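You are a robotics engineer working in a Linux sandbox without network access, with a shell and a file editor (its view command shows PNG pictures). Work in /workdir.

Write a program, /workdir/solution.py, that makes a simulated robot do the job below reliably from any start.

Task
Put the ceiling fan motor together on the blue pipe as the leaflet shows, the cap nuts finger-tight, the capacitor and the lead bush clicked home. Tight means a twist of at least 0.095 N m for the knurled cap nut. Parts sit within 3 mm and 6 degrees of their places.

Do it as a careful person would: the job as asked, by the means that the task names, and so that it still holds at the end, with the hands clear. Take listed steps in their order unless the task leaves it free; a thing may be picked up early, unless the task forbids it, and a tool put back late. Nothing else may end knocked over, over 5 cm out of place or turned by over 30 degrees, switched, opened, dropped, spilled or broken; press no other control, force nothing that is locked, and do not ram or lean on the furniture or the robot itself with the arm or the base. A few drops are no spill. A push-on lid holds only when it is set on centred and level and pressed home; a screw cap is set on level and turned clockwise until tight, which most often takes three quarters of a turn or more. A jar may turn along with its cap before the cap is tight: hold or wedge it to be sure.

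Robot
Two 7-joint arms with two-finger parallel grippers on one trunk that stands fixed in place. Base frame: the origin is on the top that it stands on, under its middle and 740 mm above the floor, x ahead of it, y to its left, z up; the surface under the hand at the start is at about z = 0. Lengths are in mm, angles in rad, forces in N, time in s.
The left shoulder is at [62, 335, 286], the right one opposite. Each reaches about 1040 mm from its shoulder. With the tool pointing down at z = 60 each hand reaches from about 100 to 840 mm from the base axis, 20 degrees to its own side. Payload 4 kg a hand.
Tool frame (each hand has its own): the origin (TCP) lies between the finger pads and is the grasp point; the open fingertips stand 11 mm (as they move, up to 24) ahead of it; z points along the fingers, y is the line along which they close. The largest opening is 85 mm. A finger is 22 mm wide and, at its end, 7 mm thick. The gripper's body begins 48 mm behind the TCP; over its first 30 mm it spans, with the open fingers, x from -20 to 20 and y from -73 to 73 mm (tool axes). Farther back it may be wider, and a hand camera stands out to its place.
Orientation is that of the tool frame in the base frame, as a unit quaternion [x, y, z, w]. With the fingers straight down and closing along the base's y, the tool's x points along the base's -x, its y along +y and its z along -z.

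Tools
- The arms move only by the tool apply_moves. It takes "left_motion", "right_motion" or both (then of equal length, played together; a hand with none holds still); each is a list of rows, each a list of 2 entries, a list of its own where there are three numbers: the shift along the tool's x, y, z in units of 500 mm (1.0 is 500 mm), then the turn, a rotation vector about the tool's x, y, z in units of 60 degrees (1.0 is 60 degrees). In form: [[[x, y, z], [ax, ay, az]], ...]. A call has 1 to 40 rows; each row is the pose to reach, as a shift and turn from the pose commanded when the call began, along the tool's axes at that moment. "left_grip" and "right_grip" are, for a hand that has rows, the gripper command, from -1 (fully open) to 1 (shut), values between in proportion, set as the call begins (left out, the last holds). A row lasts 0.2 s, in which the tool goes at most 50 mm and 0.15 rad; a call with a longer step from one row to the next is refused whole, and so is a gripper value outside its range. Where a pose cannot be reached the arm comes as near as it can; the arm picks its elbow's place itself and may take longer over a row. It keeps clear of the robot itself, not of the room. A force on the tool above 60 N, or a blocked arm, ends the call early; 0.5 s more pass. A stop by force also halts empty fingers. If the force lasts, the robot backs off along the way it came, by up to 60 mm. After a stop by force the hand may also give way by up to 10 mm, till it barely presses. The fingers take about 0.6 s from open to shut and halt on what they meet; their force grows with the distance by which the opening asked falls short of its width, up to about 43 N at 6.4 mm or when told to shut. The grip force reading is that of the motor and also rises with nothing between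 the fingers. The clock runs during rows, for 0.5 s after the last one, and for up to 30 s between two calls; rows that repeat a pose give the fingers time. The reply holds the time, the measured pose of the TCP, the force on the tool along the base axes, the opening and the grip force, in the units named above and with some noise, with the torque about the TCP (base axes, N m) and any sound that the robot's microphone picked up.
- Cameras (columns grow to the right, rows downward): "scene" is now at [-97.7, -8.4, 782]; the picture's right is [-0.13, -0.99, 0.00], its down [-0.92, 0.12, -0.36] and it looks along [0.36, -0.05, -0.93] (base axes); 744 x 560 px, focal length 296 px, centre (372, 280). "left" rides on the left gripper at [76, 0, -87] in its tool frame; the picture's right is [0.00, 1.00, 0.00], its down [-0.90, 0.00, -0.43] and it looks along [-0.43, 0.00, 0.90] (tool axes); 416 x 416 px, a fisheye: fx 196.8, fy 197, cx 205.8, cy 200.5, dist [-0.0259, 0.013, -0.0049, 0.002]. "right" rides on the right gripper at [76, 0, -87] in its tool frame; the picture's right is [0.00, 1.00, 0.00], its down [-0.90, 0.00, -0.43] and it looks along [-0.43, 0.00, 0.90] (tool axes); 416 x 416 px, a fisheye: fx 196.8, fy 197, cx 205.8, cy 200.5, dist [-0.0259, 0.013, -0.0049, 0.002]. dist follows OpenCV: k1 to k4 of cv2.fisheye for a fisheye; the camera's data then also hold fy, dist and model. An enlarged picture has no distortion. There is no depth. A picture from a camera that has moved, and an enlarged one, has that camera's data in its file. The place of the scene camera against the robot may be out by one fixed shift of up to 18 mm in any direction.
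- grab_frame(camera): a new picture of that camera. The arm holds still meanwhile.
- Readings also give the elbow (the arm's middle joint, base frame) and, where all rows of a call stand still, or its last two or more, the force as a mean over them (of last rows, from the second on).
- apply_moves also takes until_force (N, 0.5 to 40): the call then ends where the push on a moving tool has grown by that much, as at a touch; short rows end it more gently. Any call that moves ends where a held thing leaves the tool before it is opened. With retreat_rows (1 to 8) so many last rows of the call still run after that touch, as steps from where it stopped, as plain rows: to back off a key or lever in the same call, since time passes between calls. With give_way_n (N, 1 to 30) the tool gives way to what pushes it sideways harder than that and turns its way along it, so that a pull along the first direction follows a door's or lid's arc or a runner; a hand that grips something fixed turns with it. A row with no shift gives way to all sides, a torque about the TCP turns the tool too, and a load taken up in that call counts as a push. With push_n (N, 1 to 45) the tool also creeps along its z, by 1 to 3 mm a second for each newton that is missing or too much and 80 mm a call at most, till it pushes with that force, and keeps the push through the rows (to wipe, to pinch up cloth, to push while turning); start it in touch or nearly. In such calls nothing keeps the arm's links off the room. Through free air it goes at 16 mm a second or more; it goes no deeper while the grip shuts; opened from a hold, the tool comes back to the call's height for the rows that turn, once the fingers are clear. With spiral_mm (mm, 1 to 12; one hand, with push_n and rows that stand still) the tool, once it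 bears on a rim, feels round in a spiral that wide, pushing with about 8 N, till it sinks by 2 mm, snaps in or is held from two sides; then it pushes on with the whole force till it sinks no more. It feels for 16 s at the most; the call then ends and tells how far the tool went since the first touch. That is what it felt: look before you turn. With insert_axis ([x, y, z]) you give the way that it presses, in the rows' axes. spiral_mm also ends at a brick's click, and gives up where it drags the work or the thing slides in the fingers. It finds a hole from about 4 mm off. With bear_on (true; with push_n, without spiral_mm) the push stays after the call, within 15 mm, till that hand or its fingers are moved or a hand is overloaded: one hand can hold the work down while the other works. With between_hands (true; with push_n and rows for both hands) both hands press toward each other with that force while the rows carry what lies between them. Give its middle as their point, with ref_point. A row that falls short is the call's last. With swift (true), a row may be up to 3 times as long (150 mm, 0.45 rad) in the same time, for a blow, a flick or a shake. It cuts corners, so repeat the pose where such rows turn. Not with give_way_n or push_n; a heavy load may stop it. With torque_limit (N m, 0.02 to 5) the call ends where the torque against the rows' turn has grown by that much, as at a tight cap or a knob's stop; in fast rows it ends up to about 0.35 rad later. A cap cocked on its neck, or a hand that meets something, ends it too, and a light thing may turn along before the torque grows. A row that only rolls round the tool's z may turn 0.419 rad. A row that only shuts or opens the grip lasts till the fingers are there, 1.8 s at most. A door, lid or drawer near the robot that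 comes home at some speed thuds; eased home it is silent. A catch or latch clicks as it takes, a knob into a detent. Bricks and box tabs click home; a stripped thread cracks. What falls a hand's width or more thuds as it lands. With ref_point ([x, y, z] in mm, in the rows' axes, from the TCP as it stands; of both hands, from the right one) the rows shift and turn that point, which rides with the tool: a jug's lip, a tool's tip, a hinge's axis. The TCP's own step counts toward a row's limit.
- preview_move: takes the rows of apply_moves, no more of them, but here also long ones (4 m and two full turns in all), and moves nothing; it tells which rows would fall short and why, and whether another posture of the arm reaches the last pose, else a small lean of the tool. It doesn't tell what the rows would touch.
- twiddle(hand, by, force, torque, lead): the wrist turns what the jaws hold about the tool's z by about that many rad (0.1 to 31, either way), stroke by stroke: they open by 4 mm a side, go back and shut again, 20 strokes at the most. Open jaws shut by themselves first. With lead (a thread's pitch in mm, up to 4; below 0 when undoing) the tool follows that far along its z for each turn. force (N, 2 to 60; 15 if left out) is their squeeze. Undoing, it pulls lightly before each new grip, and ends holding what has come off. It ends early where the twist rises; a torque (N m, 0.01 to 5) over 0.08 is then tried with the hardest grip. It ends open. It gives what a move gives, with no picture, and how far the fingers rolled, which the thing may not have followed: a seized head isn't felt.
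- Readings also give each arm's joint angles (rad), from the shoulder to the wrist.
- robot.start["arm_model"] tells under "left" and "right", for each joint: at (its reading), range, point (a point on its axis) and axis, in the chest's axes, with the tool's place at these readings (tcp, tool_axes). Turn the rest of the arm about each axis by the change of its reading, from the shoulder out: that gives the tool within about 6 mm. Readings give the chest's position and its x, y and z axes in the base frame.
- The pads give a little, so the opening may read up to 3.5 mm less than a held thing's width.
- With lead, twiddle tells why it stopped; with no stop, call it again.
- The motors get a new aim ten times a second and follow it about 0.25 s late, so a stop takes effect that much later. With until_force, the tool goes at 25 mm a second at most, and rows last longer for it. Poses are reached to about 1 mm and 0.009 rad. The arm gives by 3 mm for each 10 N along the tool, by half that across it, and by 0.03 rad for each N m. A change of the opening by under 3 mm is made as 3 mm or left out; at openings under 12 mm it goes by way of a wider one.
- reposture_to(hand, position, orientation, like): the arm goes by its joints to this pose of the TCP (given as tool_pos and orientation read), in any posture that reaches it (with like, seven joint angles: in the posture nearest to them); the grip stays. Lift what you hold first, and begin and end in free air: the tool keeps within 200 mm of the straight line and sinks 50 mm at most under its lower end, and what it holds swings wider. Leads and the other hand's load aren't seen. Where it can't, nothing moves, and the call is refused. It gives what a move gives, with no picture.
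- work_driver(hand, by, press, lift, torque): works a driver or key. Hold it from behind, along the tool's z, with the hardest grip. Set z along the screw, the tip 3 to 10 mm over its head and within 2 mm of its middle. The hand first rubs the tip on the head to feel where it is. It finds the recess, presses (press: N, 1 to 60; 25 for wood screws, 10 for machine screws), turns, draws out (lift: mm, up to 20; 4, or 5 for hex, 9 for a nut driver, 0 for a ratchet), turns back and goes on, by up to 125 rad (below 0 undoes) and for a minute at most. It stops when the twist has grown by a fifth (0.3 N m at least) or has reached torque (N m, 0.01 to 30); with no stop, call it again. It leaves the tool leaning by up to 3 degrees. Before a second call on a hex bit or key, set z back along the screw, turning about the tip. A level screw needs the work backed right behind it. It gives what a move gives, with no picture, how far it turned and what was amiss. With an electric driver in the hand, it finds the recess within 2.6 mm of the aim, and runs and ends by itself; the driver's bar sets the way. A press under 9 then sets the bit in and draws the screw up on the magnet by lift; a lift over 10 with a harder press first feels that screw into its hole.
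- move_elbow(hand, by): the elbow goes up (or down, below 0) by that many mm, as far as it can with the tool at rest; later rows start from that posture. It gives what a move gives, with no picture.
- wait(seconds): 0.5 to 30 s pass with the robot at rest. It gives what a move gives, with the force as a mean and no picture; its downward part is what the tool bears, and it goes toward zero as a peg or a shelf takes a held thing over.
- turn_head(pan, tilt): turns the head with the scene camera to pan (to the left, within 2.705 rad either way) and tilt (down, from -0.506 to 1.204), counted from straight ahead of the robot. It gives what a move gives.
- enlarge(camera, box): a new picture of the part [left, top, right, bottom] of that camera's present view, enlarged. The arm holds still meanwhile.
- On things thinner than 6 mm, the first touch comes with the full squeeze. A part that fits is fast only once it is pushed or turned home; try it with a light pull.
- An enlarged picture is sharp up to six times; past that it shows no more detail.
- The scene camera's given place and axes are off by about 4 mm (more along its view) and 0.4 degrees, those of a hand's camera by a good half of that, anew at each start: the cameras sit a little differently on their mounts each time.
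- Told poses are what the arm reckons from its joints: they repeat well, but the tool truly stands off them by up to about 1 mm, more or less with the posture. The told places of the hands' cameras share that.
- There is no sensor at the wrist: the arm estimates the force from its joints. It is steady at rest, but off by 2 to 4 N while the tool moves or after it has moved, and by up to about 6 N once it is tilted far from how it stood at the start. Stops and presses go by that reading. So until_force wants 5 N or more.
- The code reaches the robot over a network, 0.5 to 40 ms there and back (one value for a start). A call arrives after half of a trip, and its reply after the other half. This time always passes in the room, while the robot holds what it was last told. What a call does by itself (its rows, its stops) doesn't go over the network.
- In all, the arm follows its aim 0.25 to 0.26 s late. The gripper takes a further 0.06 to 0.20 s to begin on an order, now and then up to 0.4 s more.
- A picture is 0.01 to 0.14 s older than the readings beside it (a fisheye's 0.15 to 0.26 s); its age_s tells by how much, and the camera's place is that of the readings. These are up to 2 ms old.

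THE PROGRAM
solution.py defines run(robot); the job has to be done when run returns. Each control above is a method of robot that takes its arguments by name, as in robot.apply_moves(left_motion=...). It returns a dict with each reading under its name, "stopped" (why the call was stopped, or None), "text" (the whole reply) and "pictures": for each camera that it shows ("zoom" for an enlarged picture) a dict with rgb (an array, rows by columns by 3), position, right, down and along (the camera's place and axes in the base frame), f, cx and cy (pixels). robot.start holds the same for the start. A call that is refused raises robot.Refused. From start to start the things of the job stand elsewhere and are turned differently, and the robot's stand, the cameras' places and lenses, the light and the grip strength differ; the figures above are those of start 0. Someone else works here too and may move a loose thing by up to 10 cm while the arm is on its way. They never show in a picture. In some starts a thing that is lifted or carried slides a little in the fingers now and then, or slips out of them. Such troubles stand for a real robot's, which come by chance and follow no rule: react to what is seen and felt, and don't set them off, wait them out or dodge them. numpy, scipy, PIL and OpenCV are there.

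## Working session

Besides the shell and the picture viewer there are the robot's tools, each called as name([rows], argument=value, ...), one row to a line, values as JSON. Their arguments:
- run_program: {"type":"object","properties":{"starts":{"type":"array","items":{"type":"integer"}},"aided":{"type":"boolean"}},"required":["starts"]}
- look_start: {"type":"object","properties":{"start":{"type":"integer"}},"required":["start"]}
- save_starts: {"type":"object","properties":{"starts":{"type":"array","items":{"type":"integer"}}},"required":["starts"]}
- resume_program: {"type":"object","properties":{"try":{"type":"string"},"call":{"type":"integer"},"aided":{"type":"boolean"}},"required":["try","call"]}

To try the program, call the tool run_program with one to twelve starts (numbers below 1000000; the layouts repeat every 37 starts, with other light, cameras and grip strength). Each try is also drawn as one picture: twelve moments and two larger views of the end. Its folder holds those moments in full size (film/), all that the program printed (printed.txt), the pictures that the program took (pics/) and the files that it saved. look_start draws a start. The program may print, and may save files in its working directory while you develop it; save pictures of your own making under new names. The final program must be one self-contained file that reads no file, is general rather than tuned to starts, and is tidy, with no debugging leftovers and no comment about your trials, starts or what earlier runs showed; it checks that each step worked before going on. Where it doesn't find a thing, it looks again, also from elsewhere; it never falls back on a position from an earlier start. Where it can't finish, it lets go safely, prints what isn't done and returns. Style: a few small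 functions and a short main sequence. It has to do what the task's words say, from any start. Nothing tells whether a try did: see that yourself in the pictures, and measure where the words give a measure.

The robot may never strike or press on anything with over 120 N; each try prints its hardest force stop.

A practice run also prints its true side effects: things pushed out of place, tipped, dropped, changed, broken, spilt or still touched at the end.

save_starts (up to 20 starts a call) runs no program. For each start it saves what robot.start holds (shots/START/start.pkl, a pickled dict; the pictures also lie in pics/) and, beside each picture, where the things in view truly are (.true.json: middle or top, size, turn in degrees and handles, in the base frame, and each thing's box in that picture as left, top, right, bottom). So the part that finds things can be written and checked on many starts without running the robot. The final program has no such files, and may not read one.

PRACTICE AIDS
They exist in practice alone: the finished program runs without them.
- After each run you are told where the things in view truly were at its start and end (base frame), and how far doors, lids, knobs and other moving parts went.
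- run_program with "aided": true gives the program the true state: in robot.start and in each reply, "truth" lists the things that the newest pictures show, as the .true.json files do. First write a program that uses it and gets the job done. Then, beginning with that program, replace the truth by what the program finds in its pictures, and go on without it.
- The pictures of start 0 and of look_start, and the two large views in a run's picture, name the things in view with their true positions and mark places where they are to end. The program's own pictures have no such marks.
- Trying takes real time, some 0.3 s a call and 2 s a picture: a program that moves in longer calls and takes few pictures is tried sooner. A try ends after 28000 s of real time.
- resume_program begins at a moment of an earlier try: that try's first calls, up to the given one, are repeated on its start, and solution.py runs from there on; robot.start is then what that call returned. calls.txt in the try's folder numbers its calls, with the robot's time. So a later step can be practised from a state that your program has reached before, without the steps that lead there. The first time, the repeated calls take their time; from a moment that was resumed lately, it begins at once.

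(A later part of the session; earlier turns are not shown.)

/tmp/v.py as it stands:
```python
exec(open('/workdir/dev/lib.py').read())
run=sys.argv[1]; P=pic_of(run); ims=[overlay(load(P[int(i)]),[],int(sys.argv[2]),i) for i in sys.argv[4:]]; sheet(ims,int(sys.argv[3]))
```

```bash
cd /workdir; cat /tmp/L; ls runs/034_start133 runs/034_start124; grep -n "washer" runs/034_start133/printed.txt | cut -c1-220 | head -40; echo; /tmp/L 034_start133 395 560 170 | cut -c1-190
```

```text
#!/bin/bash
# L run_start from to [width]
awk -v a=$2 -v b=$3 '$1>=a && $1<=b' /workdir/runs/$1/log.txt | grep -v -E '\. enlar|\. previ *$| update |turn_|grab_' | sed 's/; the commanded pose.*one//; s/ 0\.000//g; s/ -0\.000//g; s/^ *\([0-9]*\) *[0-9]* */\1 /; s/ gf [0-9.]*//' | cut -c1-${4:-190}
runs/034_start124:
calls.txt
film
film.png
fits.pkl
log.txt
pics
printed.txt
solution.py
states.pkl

runs/034_start133:
calls.txt
film
film.png
fits.pkl
log.txt
pics
printed.txt
solution.py
states.pkl
1:washer: the arm cannot get there
2:washer: the arm cannot get there
3:washer: the arm cannot get there
4:washer: the arm cannot get there
5:washer: the fingers did not get it
6:washer: it is not there as expected
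7:washer: it is not there as expected
8:Stopped, since no washer was found where it can be taken. Not fitted: washer, nut, nut, nut, nut, clip, capacitor, bush

395 . apply r  [194.3 280.   86.8] F [ 3.5 -0.8  0.6] gap 25.6  
396 . apply r {'until_force': 8} [190.5 296.5  38.4] F [ 1.9 -1.6 -0.4] gap 25.6  
397 . apply r {'right_grip': 1.0} [190.6 296.4  38.4] F [ 1.5 -1.4 -0.6] gap 14.4  
398 . apply r  [195.2 276.3  95. ] F [ 1.4 -1.4  0.6] gap 14.4  
399 . apply r  [195.5 276.6 213.4] F [ 2.5 -1.1 -0.1] gap 14.4  
399 put right washer [ -0.7  -0.7   0.  232.1]
400 . repos r  [250.7  78.5 213.1] F [ 2.5 -1.2  0.9] gap 14.4  
401 . apply r  [251.4  78.3 146.5] F [ 1.7 -1.4  1.3] gap 14.4  
402 fit measure q 0.90 x 0.48 0.04 0.03 -0.003 [247.7 82.3 123.2 | tilt 0.4 yaw 135.0] 
403 fit misplacement q 1.00 x 0.90 -0.31 0.00 -0.013 [286.3 43.8 38.0 | tilt 0.0 yaw -90.9] 
404 . apply r  [237.3  94.3 146.2] F [2.6 0.3 0.5] gap 14.4  
405 . apply r  [237.3  94.5 126. ] F [2.7 0.4 0. ] gap 14.4  
406 . apply r {'until_force': 7.0} [237.2  94.6 119.1] F [ 3.1 -0.5  0.4] gap 14.4 stopped in row 7 (right hand): the force on the tool changed by as much as was asked; t
407 fit measure q 0.56 x 0.56 -0.22 0.06 0.001 [233.1 98.6 95.9 | tilt 0.4 yaw 134.1] 
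407 fit measure q 0.53 x 0.46 -0.27 0.18 0.003 [233.1 98.5 95.7 | tilt 0.5 yaw 134.1] 
408 . apply r {'spiral_mm': 4} [238.5  92.1 113.7] F [ 1.  11.4  6.5] gap 14.4  
409 . apply r {'right_grip': 0.39} [238.4  92.3 113.6] F [ 3.6  0.1 -0.2] gap 25.9  
410 . apply r  [238.4  85.7 159.1] F [ 2.8 -0.7 -0.1] gap 25.9  
411 . apply r  [238.5  93.1 163.9] F [ 1.7 -0.2  0.4] gap 25.9  
412 . apply r  [238.6  92.4 212.7] F [ 2.4  1.3 -0.4] gap 25.9  
412 confirm right washer  
413 fit is_seated q 0.82 x -1.05 0.64 0.35 [233.9 96.8 86.9 | tilt 0.0 yaw 134.1] 
413 seated washer True -1.0 not listed 
413 handle washer
413 look_into [181.5 341.2  21. ] right
414 . repos r  [222.4 271.  214.8] F [ 2.7 -0.6 -0.4] gap 25.9  
415 . apply r {'right_grip': -1.0} [222.5 271.7 214.5] F [ 2.5 -0.9 -0.3] gap 84.8  
416 sight right washer [181.4 341.4 15.0 | tilt 0.0 yaw 101.7] tool [182.8 334.7 39.0 | tilt 29.8 yaw 101.7]
417 . repos r  [188.3 305.6 213.5] F [ 0.2 -1.  -0.2] gap 84.8  
418 . previ  right hand would fall short: row 2 (row 2: the arm would meet the robot's body; short by 6.0 mm and 0.0 rad; no clear posture reaches the last pose fr
418 TROUBLE washer: the arm cannot get there
418 look_into [181.4 341.4  21. ] right
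419 . repos r  [ 330.4 -120.6  340.4] F [ 3.8 -1.5  0.5] gap 84.8  
420 . repos r  [211.  323.2 214.7] F [3.  0.1 0.3] gap 84.8  
423 . repos r  [279.7 173.3 214.7] F [ 1.5 -1.  -0.7] gap 84.8  
425 . repos r  [223.6 271.3 215.2] F [ 2.8  0.2 -0.1] gap 84.8  
426 tumbled washer [182.0 341.3 15.0 | tilt 0.0 yaw 101.6] -> [181.2 341.2 15.0 | tilt 0.0 yaw 101.6] axis [  0.   0. 100.] -1.0 not listed
426 sight right washer [181.2 341.2 15.0 | tilt 0.0 yaw 101.6] tool [182.6 334.5 39.0 | tilt 29.8 yaw -78.4]
427 . repos r  [188.3 305.2 214.2] F [ 1.7 -1.2  0.2] gap 84.8  
428 . previ  right hand would fall short: row 2 (row 2: the arm would meet the robot's body; short by 7.0 mm and 0.0 rad; no clear posture reaches the last pose fr
428 TROUBLE washer: the arm cannot get there
428 look_into [174.  380.6  21. ] left
429 . repos r  [ 329.9 -330.2  340. ] F [ 3.9 -1.3 -1.1] gap 84.8  
430 . repos r  [ 549.9 -330.1  620.7] F [-1.1 -6.  -0.2] gap 84.8  
431 . repos l  [329.8 330.4 340.2] F [-0.7 -0.1  0.4] gap 57.1  
432 . repos l  [204.2 398.6 214.3] F [-1.4 -0.1  0.7] gap 57.1  
433 . apply l {'left_grip': -1.0} [204.2 397.8 215. ] F [-2.1  1.   0.4] gap 85.2  
436 . repos l  [174.1 416.8 214.7] F [-1.3  0.6  0.3] gap 85.2  
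438 . repos l  [205.9 398.  214.8] F [-1.8  1.4  0. ] gap 85.2  
439 tumbled washer [173.6 379.4 15.0 | tilt 0.0 yaw 101.4] -> [173.4 379.6 15.0 | tilt 0.0 yaw 101.4] axis [  0.   0. 100.] -1.0 not listed
439 sight left washer [173.4 379.6 15.0 | tilt 0.0 yaw 101.4] tool [181.4 383.6 40.7 | tilt 43.0 yaw 26.4]
440 . repos l  [217.5 401.5 215.7] F [-3.3  1.4 -0.2] gap 85.2  
442 . apply l {'left_grip': 0.39} [217.4 401.6 215.6] F [-1.3  0.   0.6] gap 26.4  
443 . apply l  [218.4 401.4  84.5] F [-1.4  1.5  2.4] gap 26.4  
444 fit locate q 0.67 x -0.26 -0.08 0.004 [173.1 379.5 15.0 | tilt 0.0 yaw 101.4] 
444 fit locate q 0.62 x -4.67 -0.05 0.024 [173.2 379.5 15.0 | tilt 0.0 yaw 101.4] 
444 fit locate q 0.62 x -2.44 -3.94 0.023 [173.2 379.5 15.0 | tilt 0.0 yaw 101.4] 
444 fit locate q 0.68 x 1.97 -3.97 0.002 [173.1 379.5 15.0 | tilt 0.0 yaw 101.4] 
444 fit locate q 0.71 x 4.15 -0.12 -0.017 [173.0 379.5 15.0 | tilt 0.0 yaw 101.4] 
444 fit locate q 0.69 x 1.92 3.77 -0.015 [173.1 379.4 15.0 | tilt 0.0 yaw 101.4] 
444 fit locate q 0.64 x -2.49 3.80 0.005 [173.2 379.5 15.0 | tilt 0.0 yaw 101.4] 
445 . apply l  [211.3 398.2  77.2] F [-1.5  2.5  0.1] gap 26.4  
446 . apply l {'until_force': 8} [181.3 383.8  40.6] F [-1.5 -0.3  0. ] gap 26.4  
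447 . apply l {'until_force': 6} [181.6 383.8  40.3] F [-1.   1.2  0.4] gap 26.4 stopped in row 4 (left hand): the force on the tool changed by as much as was asked; the 
448 . apply l {'left_grip': 1.0} [181.5 383.7  40.7] F [-1.8  1.1  2.1] gap 13.7  
449 . apply l  [218.3 402.2  84. ] F [-3.6  0.5 -0.4] gap 13.7  
450 . apply l  [218.2 402.9 215.7] F [-0.8  2.  -0.4] gap 13.7  
450 put left washer [  0.3   1.    0.  231.9]
451 . repos l  [242.8  -3.3 215.4] F [-2.3  1.9  0.7] gap 13.7  
452 . apply l  [242.7  -2.6 148.9] F [-1.9  0.4  0.4] gap 13.2  
453 fit measure q 0.42 x -0.38 -0.06 -0.04 0.002 [251.1 2.1 123.5 | tilt 0.1 yaw -75.3] 
453 fit measure q 0.41 x -0.10 -0.10 -0.54 0.011 [250.6 1.8 123.7 | tilt 0.5 yaw -75.3] 
454 fit misplacement q 0.75 x 0.67 0.08 0.03 0.013 [286.1 44.2 38.0 | tilt 0.0 yaw -89.4] 
455 . apply l  [224.8 -14.2 148.7] F [-1.5  0.6  0.1] gap 13.2  
456 . apply l  [225.5 -14.4 127.6] F [-1.8  1.1  1.3] gap 13.2  
457 . apply l {'until_force': 7.0} [225.  -15.  114.3] F [-1.4 -0.6  1. ] gap 13.7  
458 . apply l {'left_grip': 0.39} [225.  -15.  114.3] F [-1.2 -0.5  0.9] gap 25.9  
459 . apply l  [225.2 -14.3 164.3] F [-1.6  0.8  0.5] gap 25.9  
460 . apply l  [225.  -15.2 208.3] F [-1.1 -1.6  0.5] gap 25.9  
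460 confirm left washer  
461 fit is_seated q 0.38 x -0.03 -0.27 0.58 [233.1 -10.5 87.2 | tilt 0.0 yaw -74.4] 
461 fit is_seated q 0.43 x -0.92 0.36 -1.05 [234.2 -9.8 85.6 | tilt 0.0 yaw -74.4] 
461 fit is_seated q 0.40 x 0.51 -1.89 -0.08 [233.6 -10.1 86.5 | tilt 0.0 yaw -74.4] 
461 fit is_seated q 0.51 x 1.00 -0.82 1.82 [232.1 -11.0 88.4 | tilt 0.0 yaw -74.4] 
461 seated washer True -1.0 not listed 
461 handle washer
461 look_into [181.5 340.5  21. ] right
462 . repos l  [330.3 330.1 339.6] F [-1.5 -0.6 -0.6] gap 25.9  
463 . repos l  [549.5 329.9 620.8] F [-1.5 -0.3  0.1] gap 25.9  
464 . repos r  [ 329.9 -329.9  340.4] F [ 4.3 -0.2 -1.4] gap 84.8  
465 . repos r  [181.9 259.5 214.8] F [3.4 0.  1.3] gap 84.8  
468 . repos r  [ 330.  -120.3  340.3] F [ 1.8 -0.2  0.5] gap 84.8  
469 . repos r  [210.7 323.9 214.7] F [ 1.6 -1.3  1.4] gap 84.8  
471 . repos r  [277.  175.4 215.3] F [ 2.1 -2.8 -1.6] gap 84.8  
472 tumbled washer [179.5 342.4 15.0 | tilt 0.0 yaw 102.3] -> [179.2 343.0 15.0 | tilt 0.0 yaw 102.3] axis [  0.   0. 100.] -1.0 not listed
472 sight right washer [179.2 343.0 15.0 | tilt 0.0 yaw 102.3] tool [180.7 336.4 39.0 | tilt 29.8 yaw 102.3]
473 . repos r  [186.6 307.1 213.8] F [ 2.9 -1.8 -0.2] gap 84.8  
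474 . previ  right hand would fall short: row 2 (row 2: the arm would meet the robot's body; short by 12.0 mm and 0.0 rad; no clear posture reaches the last pose f
474 TROUBLE washer: the arm cannot get there
474 look_into [179.2 343.   21. ] right
475 . repos r  [179.9 262.2 214.8] F [ 2.  -2.3  0.4] gap 84.8  
478 . repos r  [ 330.3 -120.3  340.1] F [ 2.2 -0.3 -0.8] gap 84.8  
479 . repos r  [210.9 324.  214.8] F [ 3.9 -1.  -2.2] gap 84.8  
481 . repos r  [277.1 175.1 215.1] F [ 2.  -1.8 -0.3] gap 84.8  
482 tumbled washer [179.7 342.4 15.0 | tilt 0.0 yaw 102.2] -> [179.4 342.7 15.0 | tilt 0.0 yaw 102.2] axis [  0.   0. 100.] -1.0 not listed
482 sight right washer [179.4 342.7 15.0 | tilt 0.0 yaw 102.2] tool [180.8 336.1 39.0 | tilt 29.8 yaw -77.8]
483 . repos r  [187.2 306.5 213.8] F [ 1.6 -2.2 -0.4] gap 84.8  
484 . previ  right hand would fall short: row 2 (row 2: the arm would meet the robot's body; short by 15.0 mm and 0.0 rad; no clear posture reaches the last pose f
484 TROUBLE washer: the arm cannot get there
484 look_into [179.4 342.7  21. ] left
485 . repos r  [ 329.6 -329.7  339.7] F [ 3.1 -1.  -1.1] gap 84.8  
486 . repos r  [ 549.9 -330.1  620.2] F [ 2.3 -2.8  0.2] gap 84.8  
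487 . repos l  [330.3 329.6 340.2] F [-1.5  2.2  0.6] gap 25.9  
488 . repos l  [210.2 359.7 214.9] F [-1.   0.8  0.7] gap 25.9  
489 . apply l {'left_grip': -1.0} [210.5 359.6 215. ] F [-0.8  0.8  0.8] gap 85.2  
492 . repos l  [180.2 378.6 214.9] F [-2.2  2.1  1.6] gap 85.2  
494 . repos l  [211.7 360.  215.3] F [-2.3  0.1 -0.2] gap 85.2  
495 tumbled washer [179.8 342.2 15.0 | tilt 0.0 yaw 102.4] -> [179.6 341.9 15.0 | tilt 0.0 yaw 102.4] axis [  0.   0. 100.] -1.0 not listed
495 sight left washer [179.6 341.9 15.0 | tilt 0.0 yaw 102.4] tool [188.4 343.8 40.7 | tilt 43.0 yaw 12.4]
496 . repos l  [228.2 352.5 215.9] F [-1.   1.1  1.3] gap 85.2  
498 . apply l {'left_grip': 0.39} [228.2 352.6 215.8] F [-0.9  1.   1.3] gap 26.4  
499 . apply l  [228.1 351.9  84.3] F [-2.3 -0.5 -0.4] gap 26.4  
500 fit locate q 0.72 x -0.52 0.06 0.005 [179.1 342.0 15.0 | tilt 0.0 yaw 102.4] 
500 fit locate q 0.69 x -4.94 0.08 0.027 [179.2 342.0 15.0 | tilt 0.0 yaw 102.4] 
500 fit locate q 0.70 x -2.71 -3.81 0.020 [179.1 342.0 15.0 | tilt 0.0 yaw 102.4] 
500 fit locate q 0.72 x 1.70 -3.83 -0.002 [179.0 342.0 15.0 | tilt 0.0 yaw 102.4] 
500 fit locate q 0.72 x 3.89 0.05 -0.018 [179.0 341.9 15.0 | tilt 0.0 yaw 102.4] 
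500 fit locate q 0.19 x 0.81 -1.84 -0.002 [178.2 336.1 15.0 | tilt 0.0 yaw 102.4] 
500 fit locate q 0.72 x -2.74 3.95 0.012 [179.1 341.9 15.0 | tilt 0.0 yaw 102.4] 
501 . apply l  [220.9 351.7  77.1] F [-2.   1.2  0.5] gap 26.4  
502 . apply l {'until_force': 8} [187.2 343.8  41.1] F [-2.3  0.6  0.6] gap 26.4  
503 . apply l {'until_force': 6} [188.4 344.1  40.2] F [-1.1  1.   1.9] gap 26.4 stopped in row 4 (left hand): the force on the tool changed by as much as was asked; the 
504 . apply l {'left_grip': 1.0} [187.4 344.2  40.1] F [-0.8  2.5  0.1] gap 0.0  
505 . apply l {'left_grip': 0.39} [187.4 344.2  40.1] F [-2.6  0.4  0.2] gap 25.9  
506 . apply l  [228.4 352.8  84.8] F [-0.8  1.7 -0.5] gap 25.9  
507 . apply l  [228.5 352.8 207.2] F [-1.   1.4 -2. ] gap 25.9  
507 TROUBLE washer: the fingers did not get it
507 look_into [179.1 342.   21. ] right
508 . repos l  [330.2 329.5 340.2] F [-2.6  1.4 -0.3] gap 25.9  
509 . repos l  [550.1 330.  620.5] F [-0.1 -0.4  1.8] gap 25.9  
510 . repos r  [ 329.7 -330.1  339.5] F [ 3.3 -0.6 -0.3] gap 84.8  
511 . repos r  [179.3 261.4 214.7] F [ 0.6 -1.  -0.6] gap 84.8  
514 . repos r  [165.3 139.  304.8] F [ 0.7 -2.4 -0.6] gap 84.8  
515 . repos r  [165.  138.6 214.4] F [ 0.5 -1.8 -0.5] gap 84.8  
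517 . apply r  [164.9 139.7 215.4] F [ 0.1 -1.4 -0.6] gap 84.8  
518 tumbled washer [164.5 337.2 8.0 | tilt 0.0 yaw -167.7] -> [163.7 337.0 8.0 | tilt 0.0 yaw -167.7] axis [  0.   0. 100.] -1.0 not listed
518 survey
519 . repos r  [ 329.7 -330.2  340.4] F [ 4.4 -0.2 -0.6] gap 84.8  
520 . repos r  [ 549.6 -330.2  620.2] F [ 0.6 -3.9 -0.2] gap 84.8  
528 handle washer
528 look_into [161.  333.5  14. ] 
529 . repos l  [330.  329.5 340. ] F [-1.3  0.3  0. ] gap 25.9  
530 . repos l  [194.9 352.8 214.9] F [-1.9  0.1  0.1] gap 25.9  
531 . apply l {'left_grip': -1.0} [195.2 353.1 214.6] F [-1.9  0.   0. ] gap 85.2  
534 . repos l  [167.1 379.3 214.7] F [-1.3  1.4 -0.2] gap 85.2  
536 . repos l  [167.5 140.3 214.9] F [-1.3  1.2  0.3] gap 85.2  
537 tumbled washer [167.2 338.1 8.0 | tilt 0.0 yaw -167.4] -> [163.9 336.6 8.0 | tilt 0.0 yaw -167.4] axis [  0.   0. 100.] -1.0 not listed
537 look_into [285.4  44.1  85. ]
538 . repos l  [264.1   6.3 214.9] F [-2.5  0.2 -0.3] gap 85.2  
539 search 
539 handle washer
539 look_into [163.9 336.6  14. ] 
540 . repos l  [197.7 356.2 214.9] F [-2.1  0.8 -1.3] gap 85.2  
543 . repos l  [208.5 266.5 214.7] F [-2.6  1.3  0.5] gap 85.2  
545 . repos l  [329.8 119.8 339.9] F [-2.1  0.9  0.1] gap 85.2  
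546 . repos l  [167.3 377.7 215.2] F [-1.5  1.1  1. ] gap 85.2  
547 tumbled washer [167.2 337.3 8.0 | tilt 0.0 yaw -167.6] -> [163.4 336.1 8.0 | tilt 0.0 yaw -167.6] axis [  0.   0. 100.] -1.0 not listed
547 survey
548 . repos l  [330.5 329.8 339.8] F [-1.2  2.  -0.5] gap 85.2  
549 . repos l  [550.  330.2 620. ] F [-1.5  0.8  0.6] gap 85.2  
557 handle washer
557 look_into [161.  333.5  14. ] 
558 . repos r  [ 330.  -329.9  340.2] F [ 1.8 -2.2  0.1] gap 84.8  
559 . repos r  [161.5 137.3 214.8] F [ 2.1 -2.7  1.1] gap 84.8  
```

```bash
cd /workdir; python3 /tmp/v.py 034_start133 400 4 416 444 500 512 516 517 532 537; cp /tmp/m.png /tmp/m1.png;  /tmp/L 034_start124 225 470 150 | grep -v -E 'fit (locate|is_seated|measure)' | cut -c1-170
```

```text
225 look_into [171.7 406.6  21. ] left
226 . repos r  [ 329.5 -329.4  339.9] F [-1.2 -1.1  1.5] gap 85.1  
227 . repos r  [ 549.5 -329.6  620.6] F [ 2.2 -2.  -0.1] gap 85.1  
228 . repos l  [329.9 329.7 339.6] F [-0.4 -1.4  0.3] gap 57.6  
229 . repos l  [201.3 423.9 215.3] F [ 0.2 -0.6 -0.9] gap 57.6  
230 . apply l {'left_grip': -1.0} [201.3 423.9 215.3] F [ 0.  -0.7 -1. ] gap 85.1  
233 . repos l  [171.6 443.9 215.1] F [ 1.2  0.5 -0.9] gap 85.1  
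235 . repos l  [171.8 489.5 214.8] F [-0.3 -1.2 -0.2] gap 85.1  
236 tumbled washer [171.9 407.8 15.0 | tilt 0.0 yaw 100.0] -> [171.4 407.5 15.0 | tilt 0.0 yaw 100.0] axis [  0.   0. 100.] -1.0 not listed
236 sight left washer [171.4 407.5 15.0 | tilt 0.0 yaw 100.0] tool [174.0 409.7 42.0 | tilt 29.8 yaw 40.0]
237 . repos l  [196.6 429.1 216.5] F [-0.2  0.6 -1.5] gap 85.1  
239 . apply l {'left_grip': 0.39} [196.7 428.9 216.8] F [-0.2 -0.2  0.6] gap 26.4  
240 . apply l  [196.8 428.4  93.9] F [0.4 1.1 2. ] gap 26.4  
242 . apply l  [193.5 426.3  85.8] F [ 1.4  0.4 -0.1] gap 26.4  
243 . apply l {'until_force': 8} [174.7 409.5  41.7] F [ 1.8  1.  -1. ] gap 26.4  
244 . apply l {'until_force': 6} [174.3 410.2  38.8] F [-0.4  1.5  2.3] gap 26.4  
245 . apply l {'left_grip': 1.0} [174.  409.6  40.9] F [1.1 0.8 7.2] gap 14.3  
246 . apply l  [197.1 428.5  90.5] F [ 0.5 -0.2  0. ] gap 14.3  
247 . apply l  [197.1 428.4 216.2] F [0.6 0.9 1.1] gap 14.3  
247 put left washer [  1.   -0.    0.  230.9]
248 . repos l  [221.5 164.8 216.2] F [-1.2 -3.  -0.2] gap 14.3  
249 . apply l  [220.9 165.8 148.6] F [ 0.7 -0.1  1.8] gap 14.1  
251 fit misplacement q 0.65 x 2.28 -2.62 -0.05 0.008 [286.6 92.6 37.9 | tilt 0.0 yaw -89.5] 
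252 . apply l  [234.6 143.2 150.9] F [-0.3 -2.   1. ] gap 14.1  
253 . apply l  [233.8 144.1 130.4] F [-0.6 -0.3  1.3] gap 14.1  
254 . apply l {'until_force': 7.0} [234.9 144.  122.8] F [-0.9 -2.6  2.2] gap 13.6 stopped in row 7 (left hand): the force on the tool changed by as m
255 . apply l {'left_grip': 0.39} [234.9 144.  122.7] F [-0.8 -2.6  2.2] gap 25.5  
256 . apply l  [234.7 144.3 173.3] F [ 2.3 -1.6  0.2] gap 25.5  
257 . apply l  [234.9 143.7 211.3] F [ 0.2 -0.8  1.2] gap 25.5  
257 confirm left washer  
258 seated washer False -1.0 not listed 
259 . repos l  [274.8 170.  214.6] F [ 0.3 -1.2 -1. ] gap 25.5  
260 . apply l {'left_grip': -1.0} [274.8 170.  214.5] F [ 0.3 -1.  -1. ] gap 85.1  
261 seated washer False -1.0 not listed 
262 . repos l  [165.4  28.  215.4] F [-0.6 -4.3 -0.6] gap 85.1  
263 seated washer False -1.0 not listed 
264 . repos l  [329.7 329.6 340. ] F [ 0.  -1.8  1.5] gap 85.1  
265 . repos l  [ 96.6 145.7 215. ] F [ 0.  -3.2  1.3] gap 85.1  
265 survey
266 . repos l  [330.2 330.  340. ] F [-0.5 -0.2  1.3] gap 85.1  
267 . repos l  [550.3 329.6 619.7] F [-0.9 -4.9 -2.1] gap 85.1  
275 TROUBLE washer: it is not to be seen in its place
275 look_into [171.9 368.3  21. ] left
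276 . repos l  [330.4 329.9 339.8] F [-0.9 -0.1 -1.1] gap 85.1  
277 . repos l  [201.5 385.2 214.5] F [0.2 1.2 0.5] gap 85.1  
280 . repos l  [329.6 119.5 339.8] F [-0.3  0.1 -0.7] gap 85.1  
281 . repos l  [172.3 402.9 214.9] F [ 0.3 -2.1  1.6] gap 85.1  
283 . repos l  [341.4 271.4 215.1] F [-0.2 -1.2  1.4] gap 85.1  
284 tumbled washer [172.6 369.1 15.0 | tilt 0.0 yaw 89.2] -> [171.6 368.2 15.0 | tilt 0.0 yaw 89.2] axis [  0.   0. 100.] -1.0 not listed
284 sight left washer [171.6 368.2 15.0 | tilt 0.0 yaw 89.2] tool [180.3 370.4 40.7 | tilt 43.0 yaw 14.2]
285 . repos l  [219.7 380.2 215.5] F [0.3 1.3 0.2] gap 85.1  
287 . apply l {'left_grip': 0.39} [219.8 380.2 215.5] F [0.3 1.2 0.1] gap 25.5  
288 . apply l  [220.6 380.1  84.8] F [-0.7  0.1  3.2] gap 25.5  
290 . apply l  [213.9 379.1  77.5] F [0.3 0.4 0.7] gap 25.5  
291 . apply l {'until_force': 8} [181.2 370.3  40.7] F [-0.2  2.2  2. ] gap 25.5  
292 . apply l {'until_force': 6} [181.9 370.5  40. ] F [-0.5 -0.2  2. ] gap 25.5 stopped in row 4 (left hand): the force on the tool changed by as muc
293 . apply l {'left_grip': 1.0} [181.7 370.5  40.3] F [-1.1 -0.5  3.3] gap 13.2  
294 . apply l  [221.6 380.4  83.7] F [-0.1 -1.3  0.5] gap 13.2  
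295 . apply l  [222.  380.7 215.2] F [-0.9  1.9  1.1] gap 13.2  
295 put left washer [ -0.3  -1.    0.  230.9]
296 . repos l  [219.7 142.2 215.6] F [0.3 1.2 2.4] gap 13.2  
297 . apply l  [219.7 143.  148.1] F [0.  0.3 1.7] gap 13.2  
299 fit misplacement q 0.65 x 0.56 -0.02 -0.01 -0.012 [284.9 95.2 38.0 | tilt 0.0 yaw -90.7] 
300 . apply l  [240.7 153.5 147.7] F [-0.5  1.2  1.4] gap 13.2  
301 . apply l  [239.6 153.8 127.7] F [1.4 0.7 0. ] gap 13.2  
302 . apply l {'until_force': 7.0} [239.9 153.5 125.5] F [0.6 0.2 0.5] gap 13.2 stopped in row 4 (left hand): the force on the tool changed by as much
304 . apply l {'spiral_mm': 4} [240.8 154.1 122. ] F [1.7 0.4 0.2] gap 0.0 stopped in row 1 (left hand): the held thing left the tool HEARD thud
305 . apply l {'until_force': 7.0} [241.5 154.1 121.2] F [-0.2  1.   1.5] gap 0.0 stopped in row 4 (left hand): the force on the tool changed by as mu
306 . apply l {'spiral_mm': 4} [249.7 159.3 111.8] F [1.5 1.5 0.9] gap 0.0 stopped in row 1 (left hand): it sank and bears again, or is held from two 
307 . wait  
307 TROUBLE washer: it slipped out over its place
308 . apply l  [249.7 159.5 206.9] F [0.  2.2 0.8] gap 0.0  
308 confirm left washer  
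309 seated washer False -1.0 not listed 
310 . repos l  [368.3 149.4 215. ] F [1.2 0.3 0.5] gap 0.0  
311 . apply l {'left_grip': -1.0} [368.3 149.4 214.9] F [1.1 0.3 0.5] gap 85.1  
312 seated washer False -1.0 not listed 
313 . repos l  [ 95.8 148.8 305. ] F [ 0.7 -3.6  0.8] gap 85.1  
314 . repos l  [ 95.8 149.3 215. ] F [-0.7 -2.9 -0.7] gap 85.1  
315 seated washer False -1.0 not listed 
316 . repos l  [232.4 101.2 215.1] F [-0.6 -1.9 -0.2] gap 85.1  
316 survey
317 . repos l  [329.7 329.8 340. ] F [ 1.   2.6 -1.4] gap 85.1  
318 . repos l  [550.  329.7 620. ] F [-1.1 -4.7 -1.4] gap 85.1  
326 TROUBLE washer: it is not to be seen in its place
326 look_into [-53.2 204.1   6. ] right
327 . repos r  [ 329.6 -329.8  340.2] F [ 0.6 -3.1  1.2] gap 85.1  
328 . repos r  [ 18.6 162.1 215.1] F [ 0.1 -0.2 -0.9] gap 85.1  
331 . apply r  [ 20.3 160.6 215.4] F [-0.5  0.1  0. ] gap 85.1  
333 . apply r  [ 19.2 159.6 214.2] F [-0.4  0.7  0.5] gap 85.1  
334 tumbled washer [-53.3 202.0 0.0 | tilt 0.0 yaw 0.0] -> [-52.4 202.8 5.4 | tilt 0.0 yaw 38.8] axis [  0.   0. 100.] -1.0 not listed
334 sight right washer [-52.4 202.8 5.4 | tilt 0.0 yaw 38.8] tool [-52.9 203.2 32.4 | tilt 20.1 yaw 143.8]
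335 . repos r  [-36.1 191.1 217.1] F [ 0.1 -2.5 -0.2] gap 85.1  
337 . apply r {'right_grip': 0.39} [-36.3 191.1 217.2] F [ 0.1 -2.7 -0.2] gap 25.5  
338 . apply r  [-35.9 190.9  88.9] F [1.  0.2 1.1] gap 25.5  
340 . apply r  [-40.7 193.4  79.2] F [ 1.3 -1.3  1.4] gap 25.5  
341 . apply r {'until_force': 8} [-53.5 203.2  32.4] F [-1.  -1.1  2.5] gap 25.5  
342 . apply r {'until_force': 6} [-53.  202.9  28.4] F [-1.4 -0.1  2.2] gap 25.5  
343 . apply r {'right_grip': 1.0} [-53.2 203.8  28.9] F [-0.3 -0.3  1.8] gap 0.0 stopped in row 1 (right hand): the held thing left the tool 
344 . apply r {'right_grip': 0.39} [-53.3 203.7  28.8] F [-0.3 -0.9  1.7] gap 26.0  
345 . apply r  [-35.9 190.5  89.5] F [-0.2 -0.8 -1.1] gap 26.0  
346 . apply r  [-36.  191.4 212.8] F [ 1.3 -1.3 -0.1] gap 26.0  
346 TROUBLE washer: the fingers did not get it
346 look_into [-53.2 203.2  11.4] left
347 . repos r  [ 330.1 -330.   340.4] F [ 0.4 -0.1  0.4] gap 26.0  
348 . repos r  [ 550.  -329.8  620.4] F [ 3.6 -2.3 -0.1] gap 26.0  
349 . repos l  [330.3 330.2 339.9] F [ 0.4  1.3 -0.6] gap 85.1  
350 . repos l  [330.6 330.2 430.3] F [ 0.4 -0.2  0.3] gap 85.1  
351 . repos l  [-87.3 183.2 304.6] F [-0.2 -2.1  0.3] gap 85.1  
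352 . repos l  [-87.8 183.6 214.7] F [-1.3 -1.1  0.7] gap 85.1  
355 . repos l  [-92.4 224.6 215. ] F [ 1.6 -1.1 -0.5] gap 85.1  
357 . repos l  [231.2 401.  215.1] F [ 0.8 -1.   2. ] gap 85.1  
358 . repos l  [-54.8 406.  214.6] F [0.  1.1 0.5] gap 85.1  
359 tumbled washer [-54.4 202.3 0.0 | tilt 0.0 yaw 0.0] -> [-53.2 202.1 0.0 | tilt 0.0 yaw 0.0] axis [  0.   0. 100.] -1.0 not listed
359 sight left washer [-53.2 202.1 0.0 | tilt 0.0 yaw 0.0] tool [-52.7 202.6 27.0 | tilt 20.1 yaw -135.0]
360 . repos l  [174.3 406.7 214.4] F [-2.8 -0.6  2.9] gap 85.1  
361 . repos l  [-67.2 188.  217. ] F [ 1.  -0.5  0.9] gap 85.1  
363 . apply l {'left_grip': 0.39} [-67.  188.  216.9] F [ 0.9 -0.4  1. ] gap 26.0  
364 . apply l  [-67.9 189.   83.1] F [ 0.3 -2.4  0.8] gap 26.0  
366 . apply l  [-66.1 189.9  74.2] F [ 0.5 -1.8  0.7] gap 26.0  
367 . apply l {'until_force': 8} [-54.3 202.8  26.9] F [ 0.1 -2.2  0.8] gap 26.0  
368 . apply l {'until_force': 6} [-54.3 202.8  26.2] F [-1.9 -2.1  2.4] gap 26.0 stopped in row 4 (left hand): the force on the tool changed by as muc
369 . apply l {'left_grip': 1.0} [-54.2 202.7  26.7] F [-0.6 -1.6  3. ] gap 13.2  
370 . apply l  [-69.3 187.8  82.3] F [-0.2 -1.3 -0.8] gap 13.2  
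371 . apply l  [-68.8 188.1 217.1] F [-1.8 -4.5 -0.2] gap 13.2  
371 put left washer [ -0.5  -0.9   0.  230.9]
372 . repos l  [251.8 333.2 217. ] F [1.  1.3 2.3] gap 13.2  
373 . repos l  [208.5 154.1 216.9] F [ 0.   1.3 -0.8] gap 13.2  
374 . apply l  [209.2 154.9 149.5] F [ 0.5 -1.2  0.1] gap 13.2  
376 fit misplacement q 0.40 x 0.55 -0.42 -0.01 -0.003 [284.9 94.8 38.0 | tilt 0.0 yaw -90.2] 
376 fit misplacement q 0.52 x -0.18 -0.17 0.00 0.007 [287.1 95.1 38.0 | tilt 0.0 yaw -89.6] 
377 . apply l  [233.  148.5 148.9] F [-0.5  1.4  1.2] gap 13.2  
378 . apply l  [233.7 148.  128.2] F [ 1.  -1.1  0.4] gap 13.2  
379 . apply l {'until_force': 7.0} [233.6 147.9 123.9] F [ 1.5 -0.2 -0.4] gap 13.2 stopped in row 5 (left hand): the force on the tool changed by as m
381 . apply l {'spiral_mm': 4} [243.  151.6 118.5] F [-0.2  1.4  6.8] gap 13.2  
382 . apply l {'until_force': 7.0} [243.2 151.4 118.6] F [1.1 0.7 3.3] gap 13.2 stopped in row 2 (left hand): the force on the tool changed by as much
383 . apply l {'left_grip': 1.0} [243.  151.8 118.6] F [ 1.8 -0.1  4.5] gap 13.2  
384 . apply l  [238.5 145.9 120. ] F [ 3.3 -0.6  7.1] gap 13.2  
385 . apply l {'left_grip': 0.39} [238.5 146.  120.1] F [-0.3  0.2  1.1] gap 26.4  
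386 . apply l  [236.  146.3 168.3] F [0.7 0.9 0.5] gap 26.4  
387 . apply l  [235.6 146.9 212.1] F [-1.9 -1.9  0.2] gap 26.4  
387 confirm left washer  
388 seated washer False -1.0 not listed 
389 . repos l  [306.2 263.2 214.6] F [-0.4  2.6 -1.5] gap 26.4  
390 . apply l {'left_grip': -1.0} [306.3 263.3 214.7] F [ 0.6  0.9 -1.4] gap 84.7  
391 seated washer False -1.0 not listed 
392 . repos l  [170.1  27.1 215.2] F [ 0.2 -2.1 -0.1] gap 84.7  
393 seated washer False -1.0 not listed 
394 . repos l  [238.9  97.5 214.9] F [ 0.1  0.2 -1.1] gap 84.7  
394 survey
395 . repos l  [330.  329.9 339.9] F [-0.1 -2.2 -2. ] gap 84.7  
396 . repos l  [549.8 330.3 620.7] F [-1.5 -4.6 -0.3] gap 84.7  
404 TROUBLE washer: it is not to be seen in its place
404 look_into [229.  138.7  92.6] right
405 . repos r  [ 329.7 -329.6  340. ] F [0.9 0.6 0.5] gap 26.0  
406 . repos r  [304.    9.4 214.8] F [-1.  -2.7  1.1] gap 26.0  
407 . apply r {'right_grip': -1.0} [303.8   9.3 214.7] F [-1.2 -2.7  1.3] gap 85.1  
410 . apply r  [304.8   8.6 215.8] F [-1.4 -2.4  1.8] gap 85.1  
412 . apply r  [304.6   7.3 214.7] F [-0.7 -2.8  3.2] gap 85.1  
413 tumbled washer [229.0 138.7 86.6 | tilt 0.0 yaw 0.0] -> [221.4 129.9 93.0 | tilt 0.0 yaw 28.3] axis [  0.   0. 100.] -1.0 not listed
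413 sight right washer [221.4 129.9 93.0 | tilt 0.0 yaw 28.3] tool [221.4 129.9 117.7 | tilt 0.0 yaw 73.3]
414 . repos r  [304.6   7.  304.8] F [ 0.4 -2.5  1.4] gap 85.1  
415 . repos r  [221.9 129.9 214.8] F [ 2.6 -2.   1.2] gap 85.1  
417 . apply r {'right_grip': 0.39} [221.9 129.8 214.7] F [ 2.6 -2.1  1.2] gap 26.4  
418 . apply r  [220.9 129.7 177.4] F [ 1.9 -0.1  1.9] gap 26.4  
420 . apply r  [220.6 135.9 168.2] F [ 0.6 -2.1  2.3] gap 26.4  
421 . apply r {'until_force': 8} [220.1 135.1 117.2] F [-1.2 -1.6  3.9] gap 26.4  
422 . apply r {'until_force': 6} [220.2 135.6 117.1] F [-1.3 -2.4  7.1] gap 26.4  
423 . apply r {'right_grip': 1.0} [220.7 135.5 114.4] F [-0.3 -2.   0.9] gap 0.0  
424 . apply r {'right_grip': 0.39} [220.3 135.8 115.8] F [-3.2 -2.2  4.1] gap 26.0  
425 . apply r  [222.2 129.7 176.7] F [1.8 0.1 1.4] gap 26.0  
426 . apply r  [221.8 129.7 214.2] F [ 0.4 -0.5  0.7] gap 26.0  
426 TROUBLE washer: the fingers did not get it
426 look_into [220.5 135.5  99. ] right
427 . repos r  [220.4  89.1 215.4] F [ 1.6 -1.  -0.6] gap 26.0  
428 . apply r {'right_grip': -1.0} [220.5  89.2 215.2] F [ 1.8 -1.  -0.5] gap 85.1  
431 . repos r  [313.8  18.7 215. ] F [-1.9 -1.5 -0.1] gap 85.1  
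433 . repos r  [277.  127.2 214.8] F [ 1.6 -1.5  0.8] gap 85.1  
434 tumbled washer [238.2 149.8 86.6 | tilt 0.0 yaw 0.0] -> [238.8 149.2 86.6 | tilt 0.0 yaw 0.0] axis [  0.   0. 100.] -1.0 not listed
434 sight right washer [238.8 149.2 86.6 | tilt 0.0 yaw 0.0] tool [236.0 151.9 112.8 | tilt 9.7 yaw 135.0]
435 . repos r  [244.1 144.5 215.7] F [ 2.4 -2.2  0.5] gap 85.1  
437 . apply r {'right_grip': 0.39} [243.2 144.7 216.7] F [ 0.3 -0.7  0.4] gap 25.5  
438 . apply r  [243.4 144.6 171.7] F [-0.4 -0.5  1.2] gap 25.5  
440 . apply r  [243.  145.7 161.8] F [ 0.4 -0.9  2.6] gap 25.5  
441 . apply r {'until_force': 8} [237.7 151.6 113.9] F [-0.3 -0.6  5.7] gap 25.5  
442 . apply r {'until_force': 6} [237.8 151.7 112.1] F [ 0.  -1.3  3.2] gap 25.5 stopped in row 5 (right hand): the force on the tool changed by as mu
443 . apply r {'right_grip': 1.0} [235.4 149.3 112.6] F [-3.1 -5.9  4. ] gap 14.3  
444 . apply r  [244.4 144.6 171.2] F [-2.1 -1.  -1.8] gap 14.3  
445 . apply r  [244.8 144.5 216.6] F [-0.7 -1.5 -0.2] gap 14.3  
445 put right washer [  1.   -0.    0.  230.9]
446 . apply r  [243.8 135.3 215.6] F [ 0.2 -1.4  0.1] gap 14.3  
447 . apply r  [244.2 135.2 148.6] F [-1.5 -1.3  1.8] gap 14.3  
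449 fit misplacement q 0.98 x -1.35 1.26 -0.00 0.002 [283.0 96.5 38.0 | tilt 0.0 yaw -89.9] 
450 . apply r  [228.5 151.9 146.7] F [-0.3 -1.8  0.4] gap 14.3  
451 . apply r  [228.6 150.4 125.2] F [-0.7 -1.1  0.9] gap 14.3  
452 . apply r {'until_force': 7.0} [228.9 151.1 113.4] F [-1.2 -2.   5.1] gap 14.3  
453 . apply r {'right_grip': 0.39} [229.2 151.1 113.1] F [ 0.4 -1.3  3.6] gap 26.0  
454 . apply r  [228.9 152.  162.5] F [-0.1 -2.1 -0.9] gap 26.0  
455 . apply r  [229.4 151.5 212.7] F [ 0.9 -1.   1.5] gap 26.0  
455 confirm right washer  
456 seated washer True -1.0 not listed 
456 handle washer
456 look_into [220.9 135.6  92.6] right
457 . repos r  [243.5  96.  214.9] F [ 0.4 -1.3  0.2] gap 26.0  
458 . apply r {'right_grip': -1.0} [243.5  96.  215. ] F [ 0.4 -0.8  0.8] gap 85.1  
461 . repos r  [217.4 135.7 215.1] F [-0.6 -1.8  0.2] gap 85.1  
463 . repos r  [220.4 139.1 214.8] F [-0.7 -3.8  1.4] gap 85.1  
464 tumbled washer [220.9 135.6 86.6 | tilt 0.0 yaw 0.0] -> [215.8 124.0 86.6 | tilt 0.0 yaw 0.0] axis [  0.   0. 100.] -1.0 not listed
464 sight right washer [215.8 124.0 86.6 | tilt 0.0 yaw 0.0] tool [215.2 124.1 113.6 | tilt 20.1 yaw -15.0]
465 . repos r  [234.8 118.4 216.8] F [-2.4 -0.6 -0.4] gap 85.1  
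467 . apply r {'right_grip': 0.39} [234.7 118.4 216.9] F [-2.5 -0.7 -0.7] gap 26.0  
468 . apply r  [235.3 118.8 169.7] F [-1.3 -2.5  1. ] gap 26.0  
470 . apply r  [231.5 120.  161.3] F [-2.  -2.   0.6] gap 26.0  Traceback (most recent call last):
  File "/tmp/v.py", line 2, in <module>
    run=sys.argv[1]; P=pic_of(run); ims=[overlay(load(P[int(i)]),[],int(sys.argv[2]),i) for i in sys.argv[4:]]; sheet(ims,int(sys.argv[3]))
                                                      ~^^^^^^^^
KeyError: 517
```

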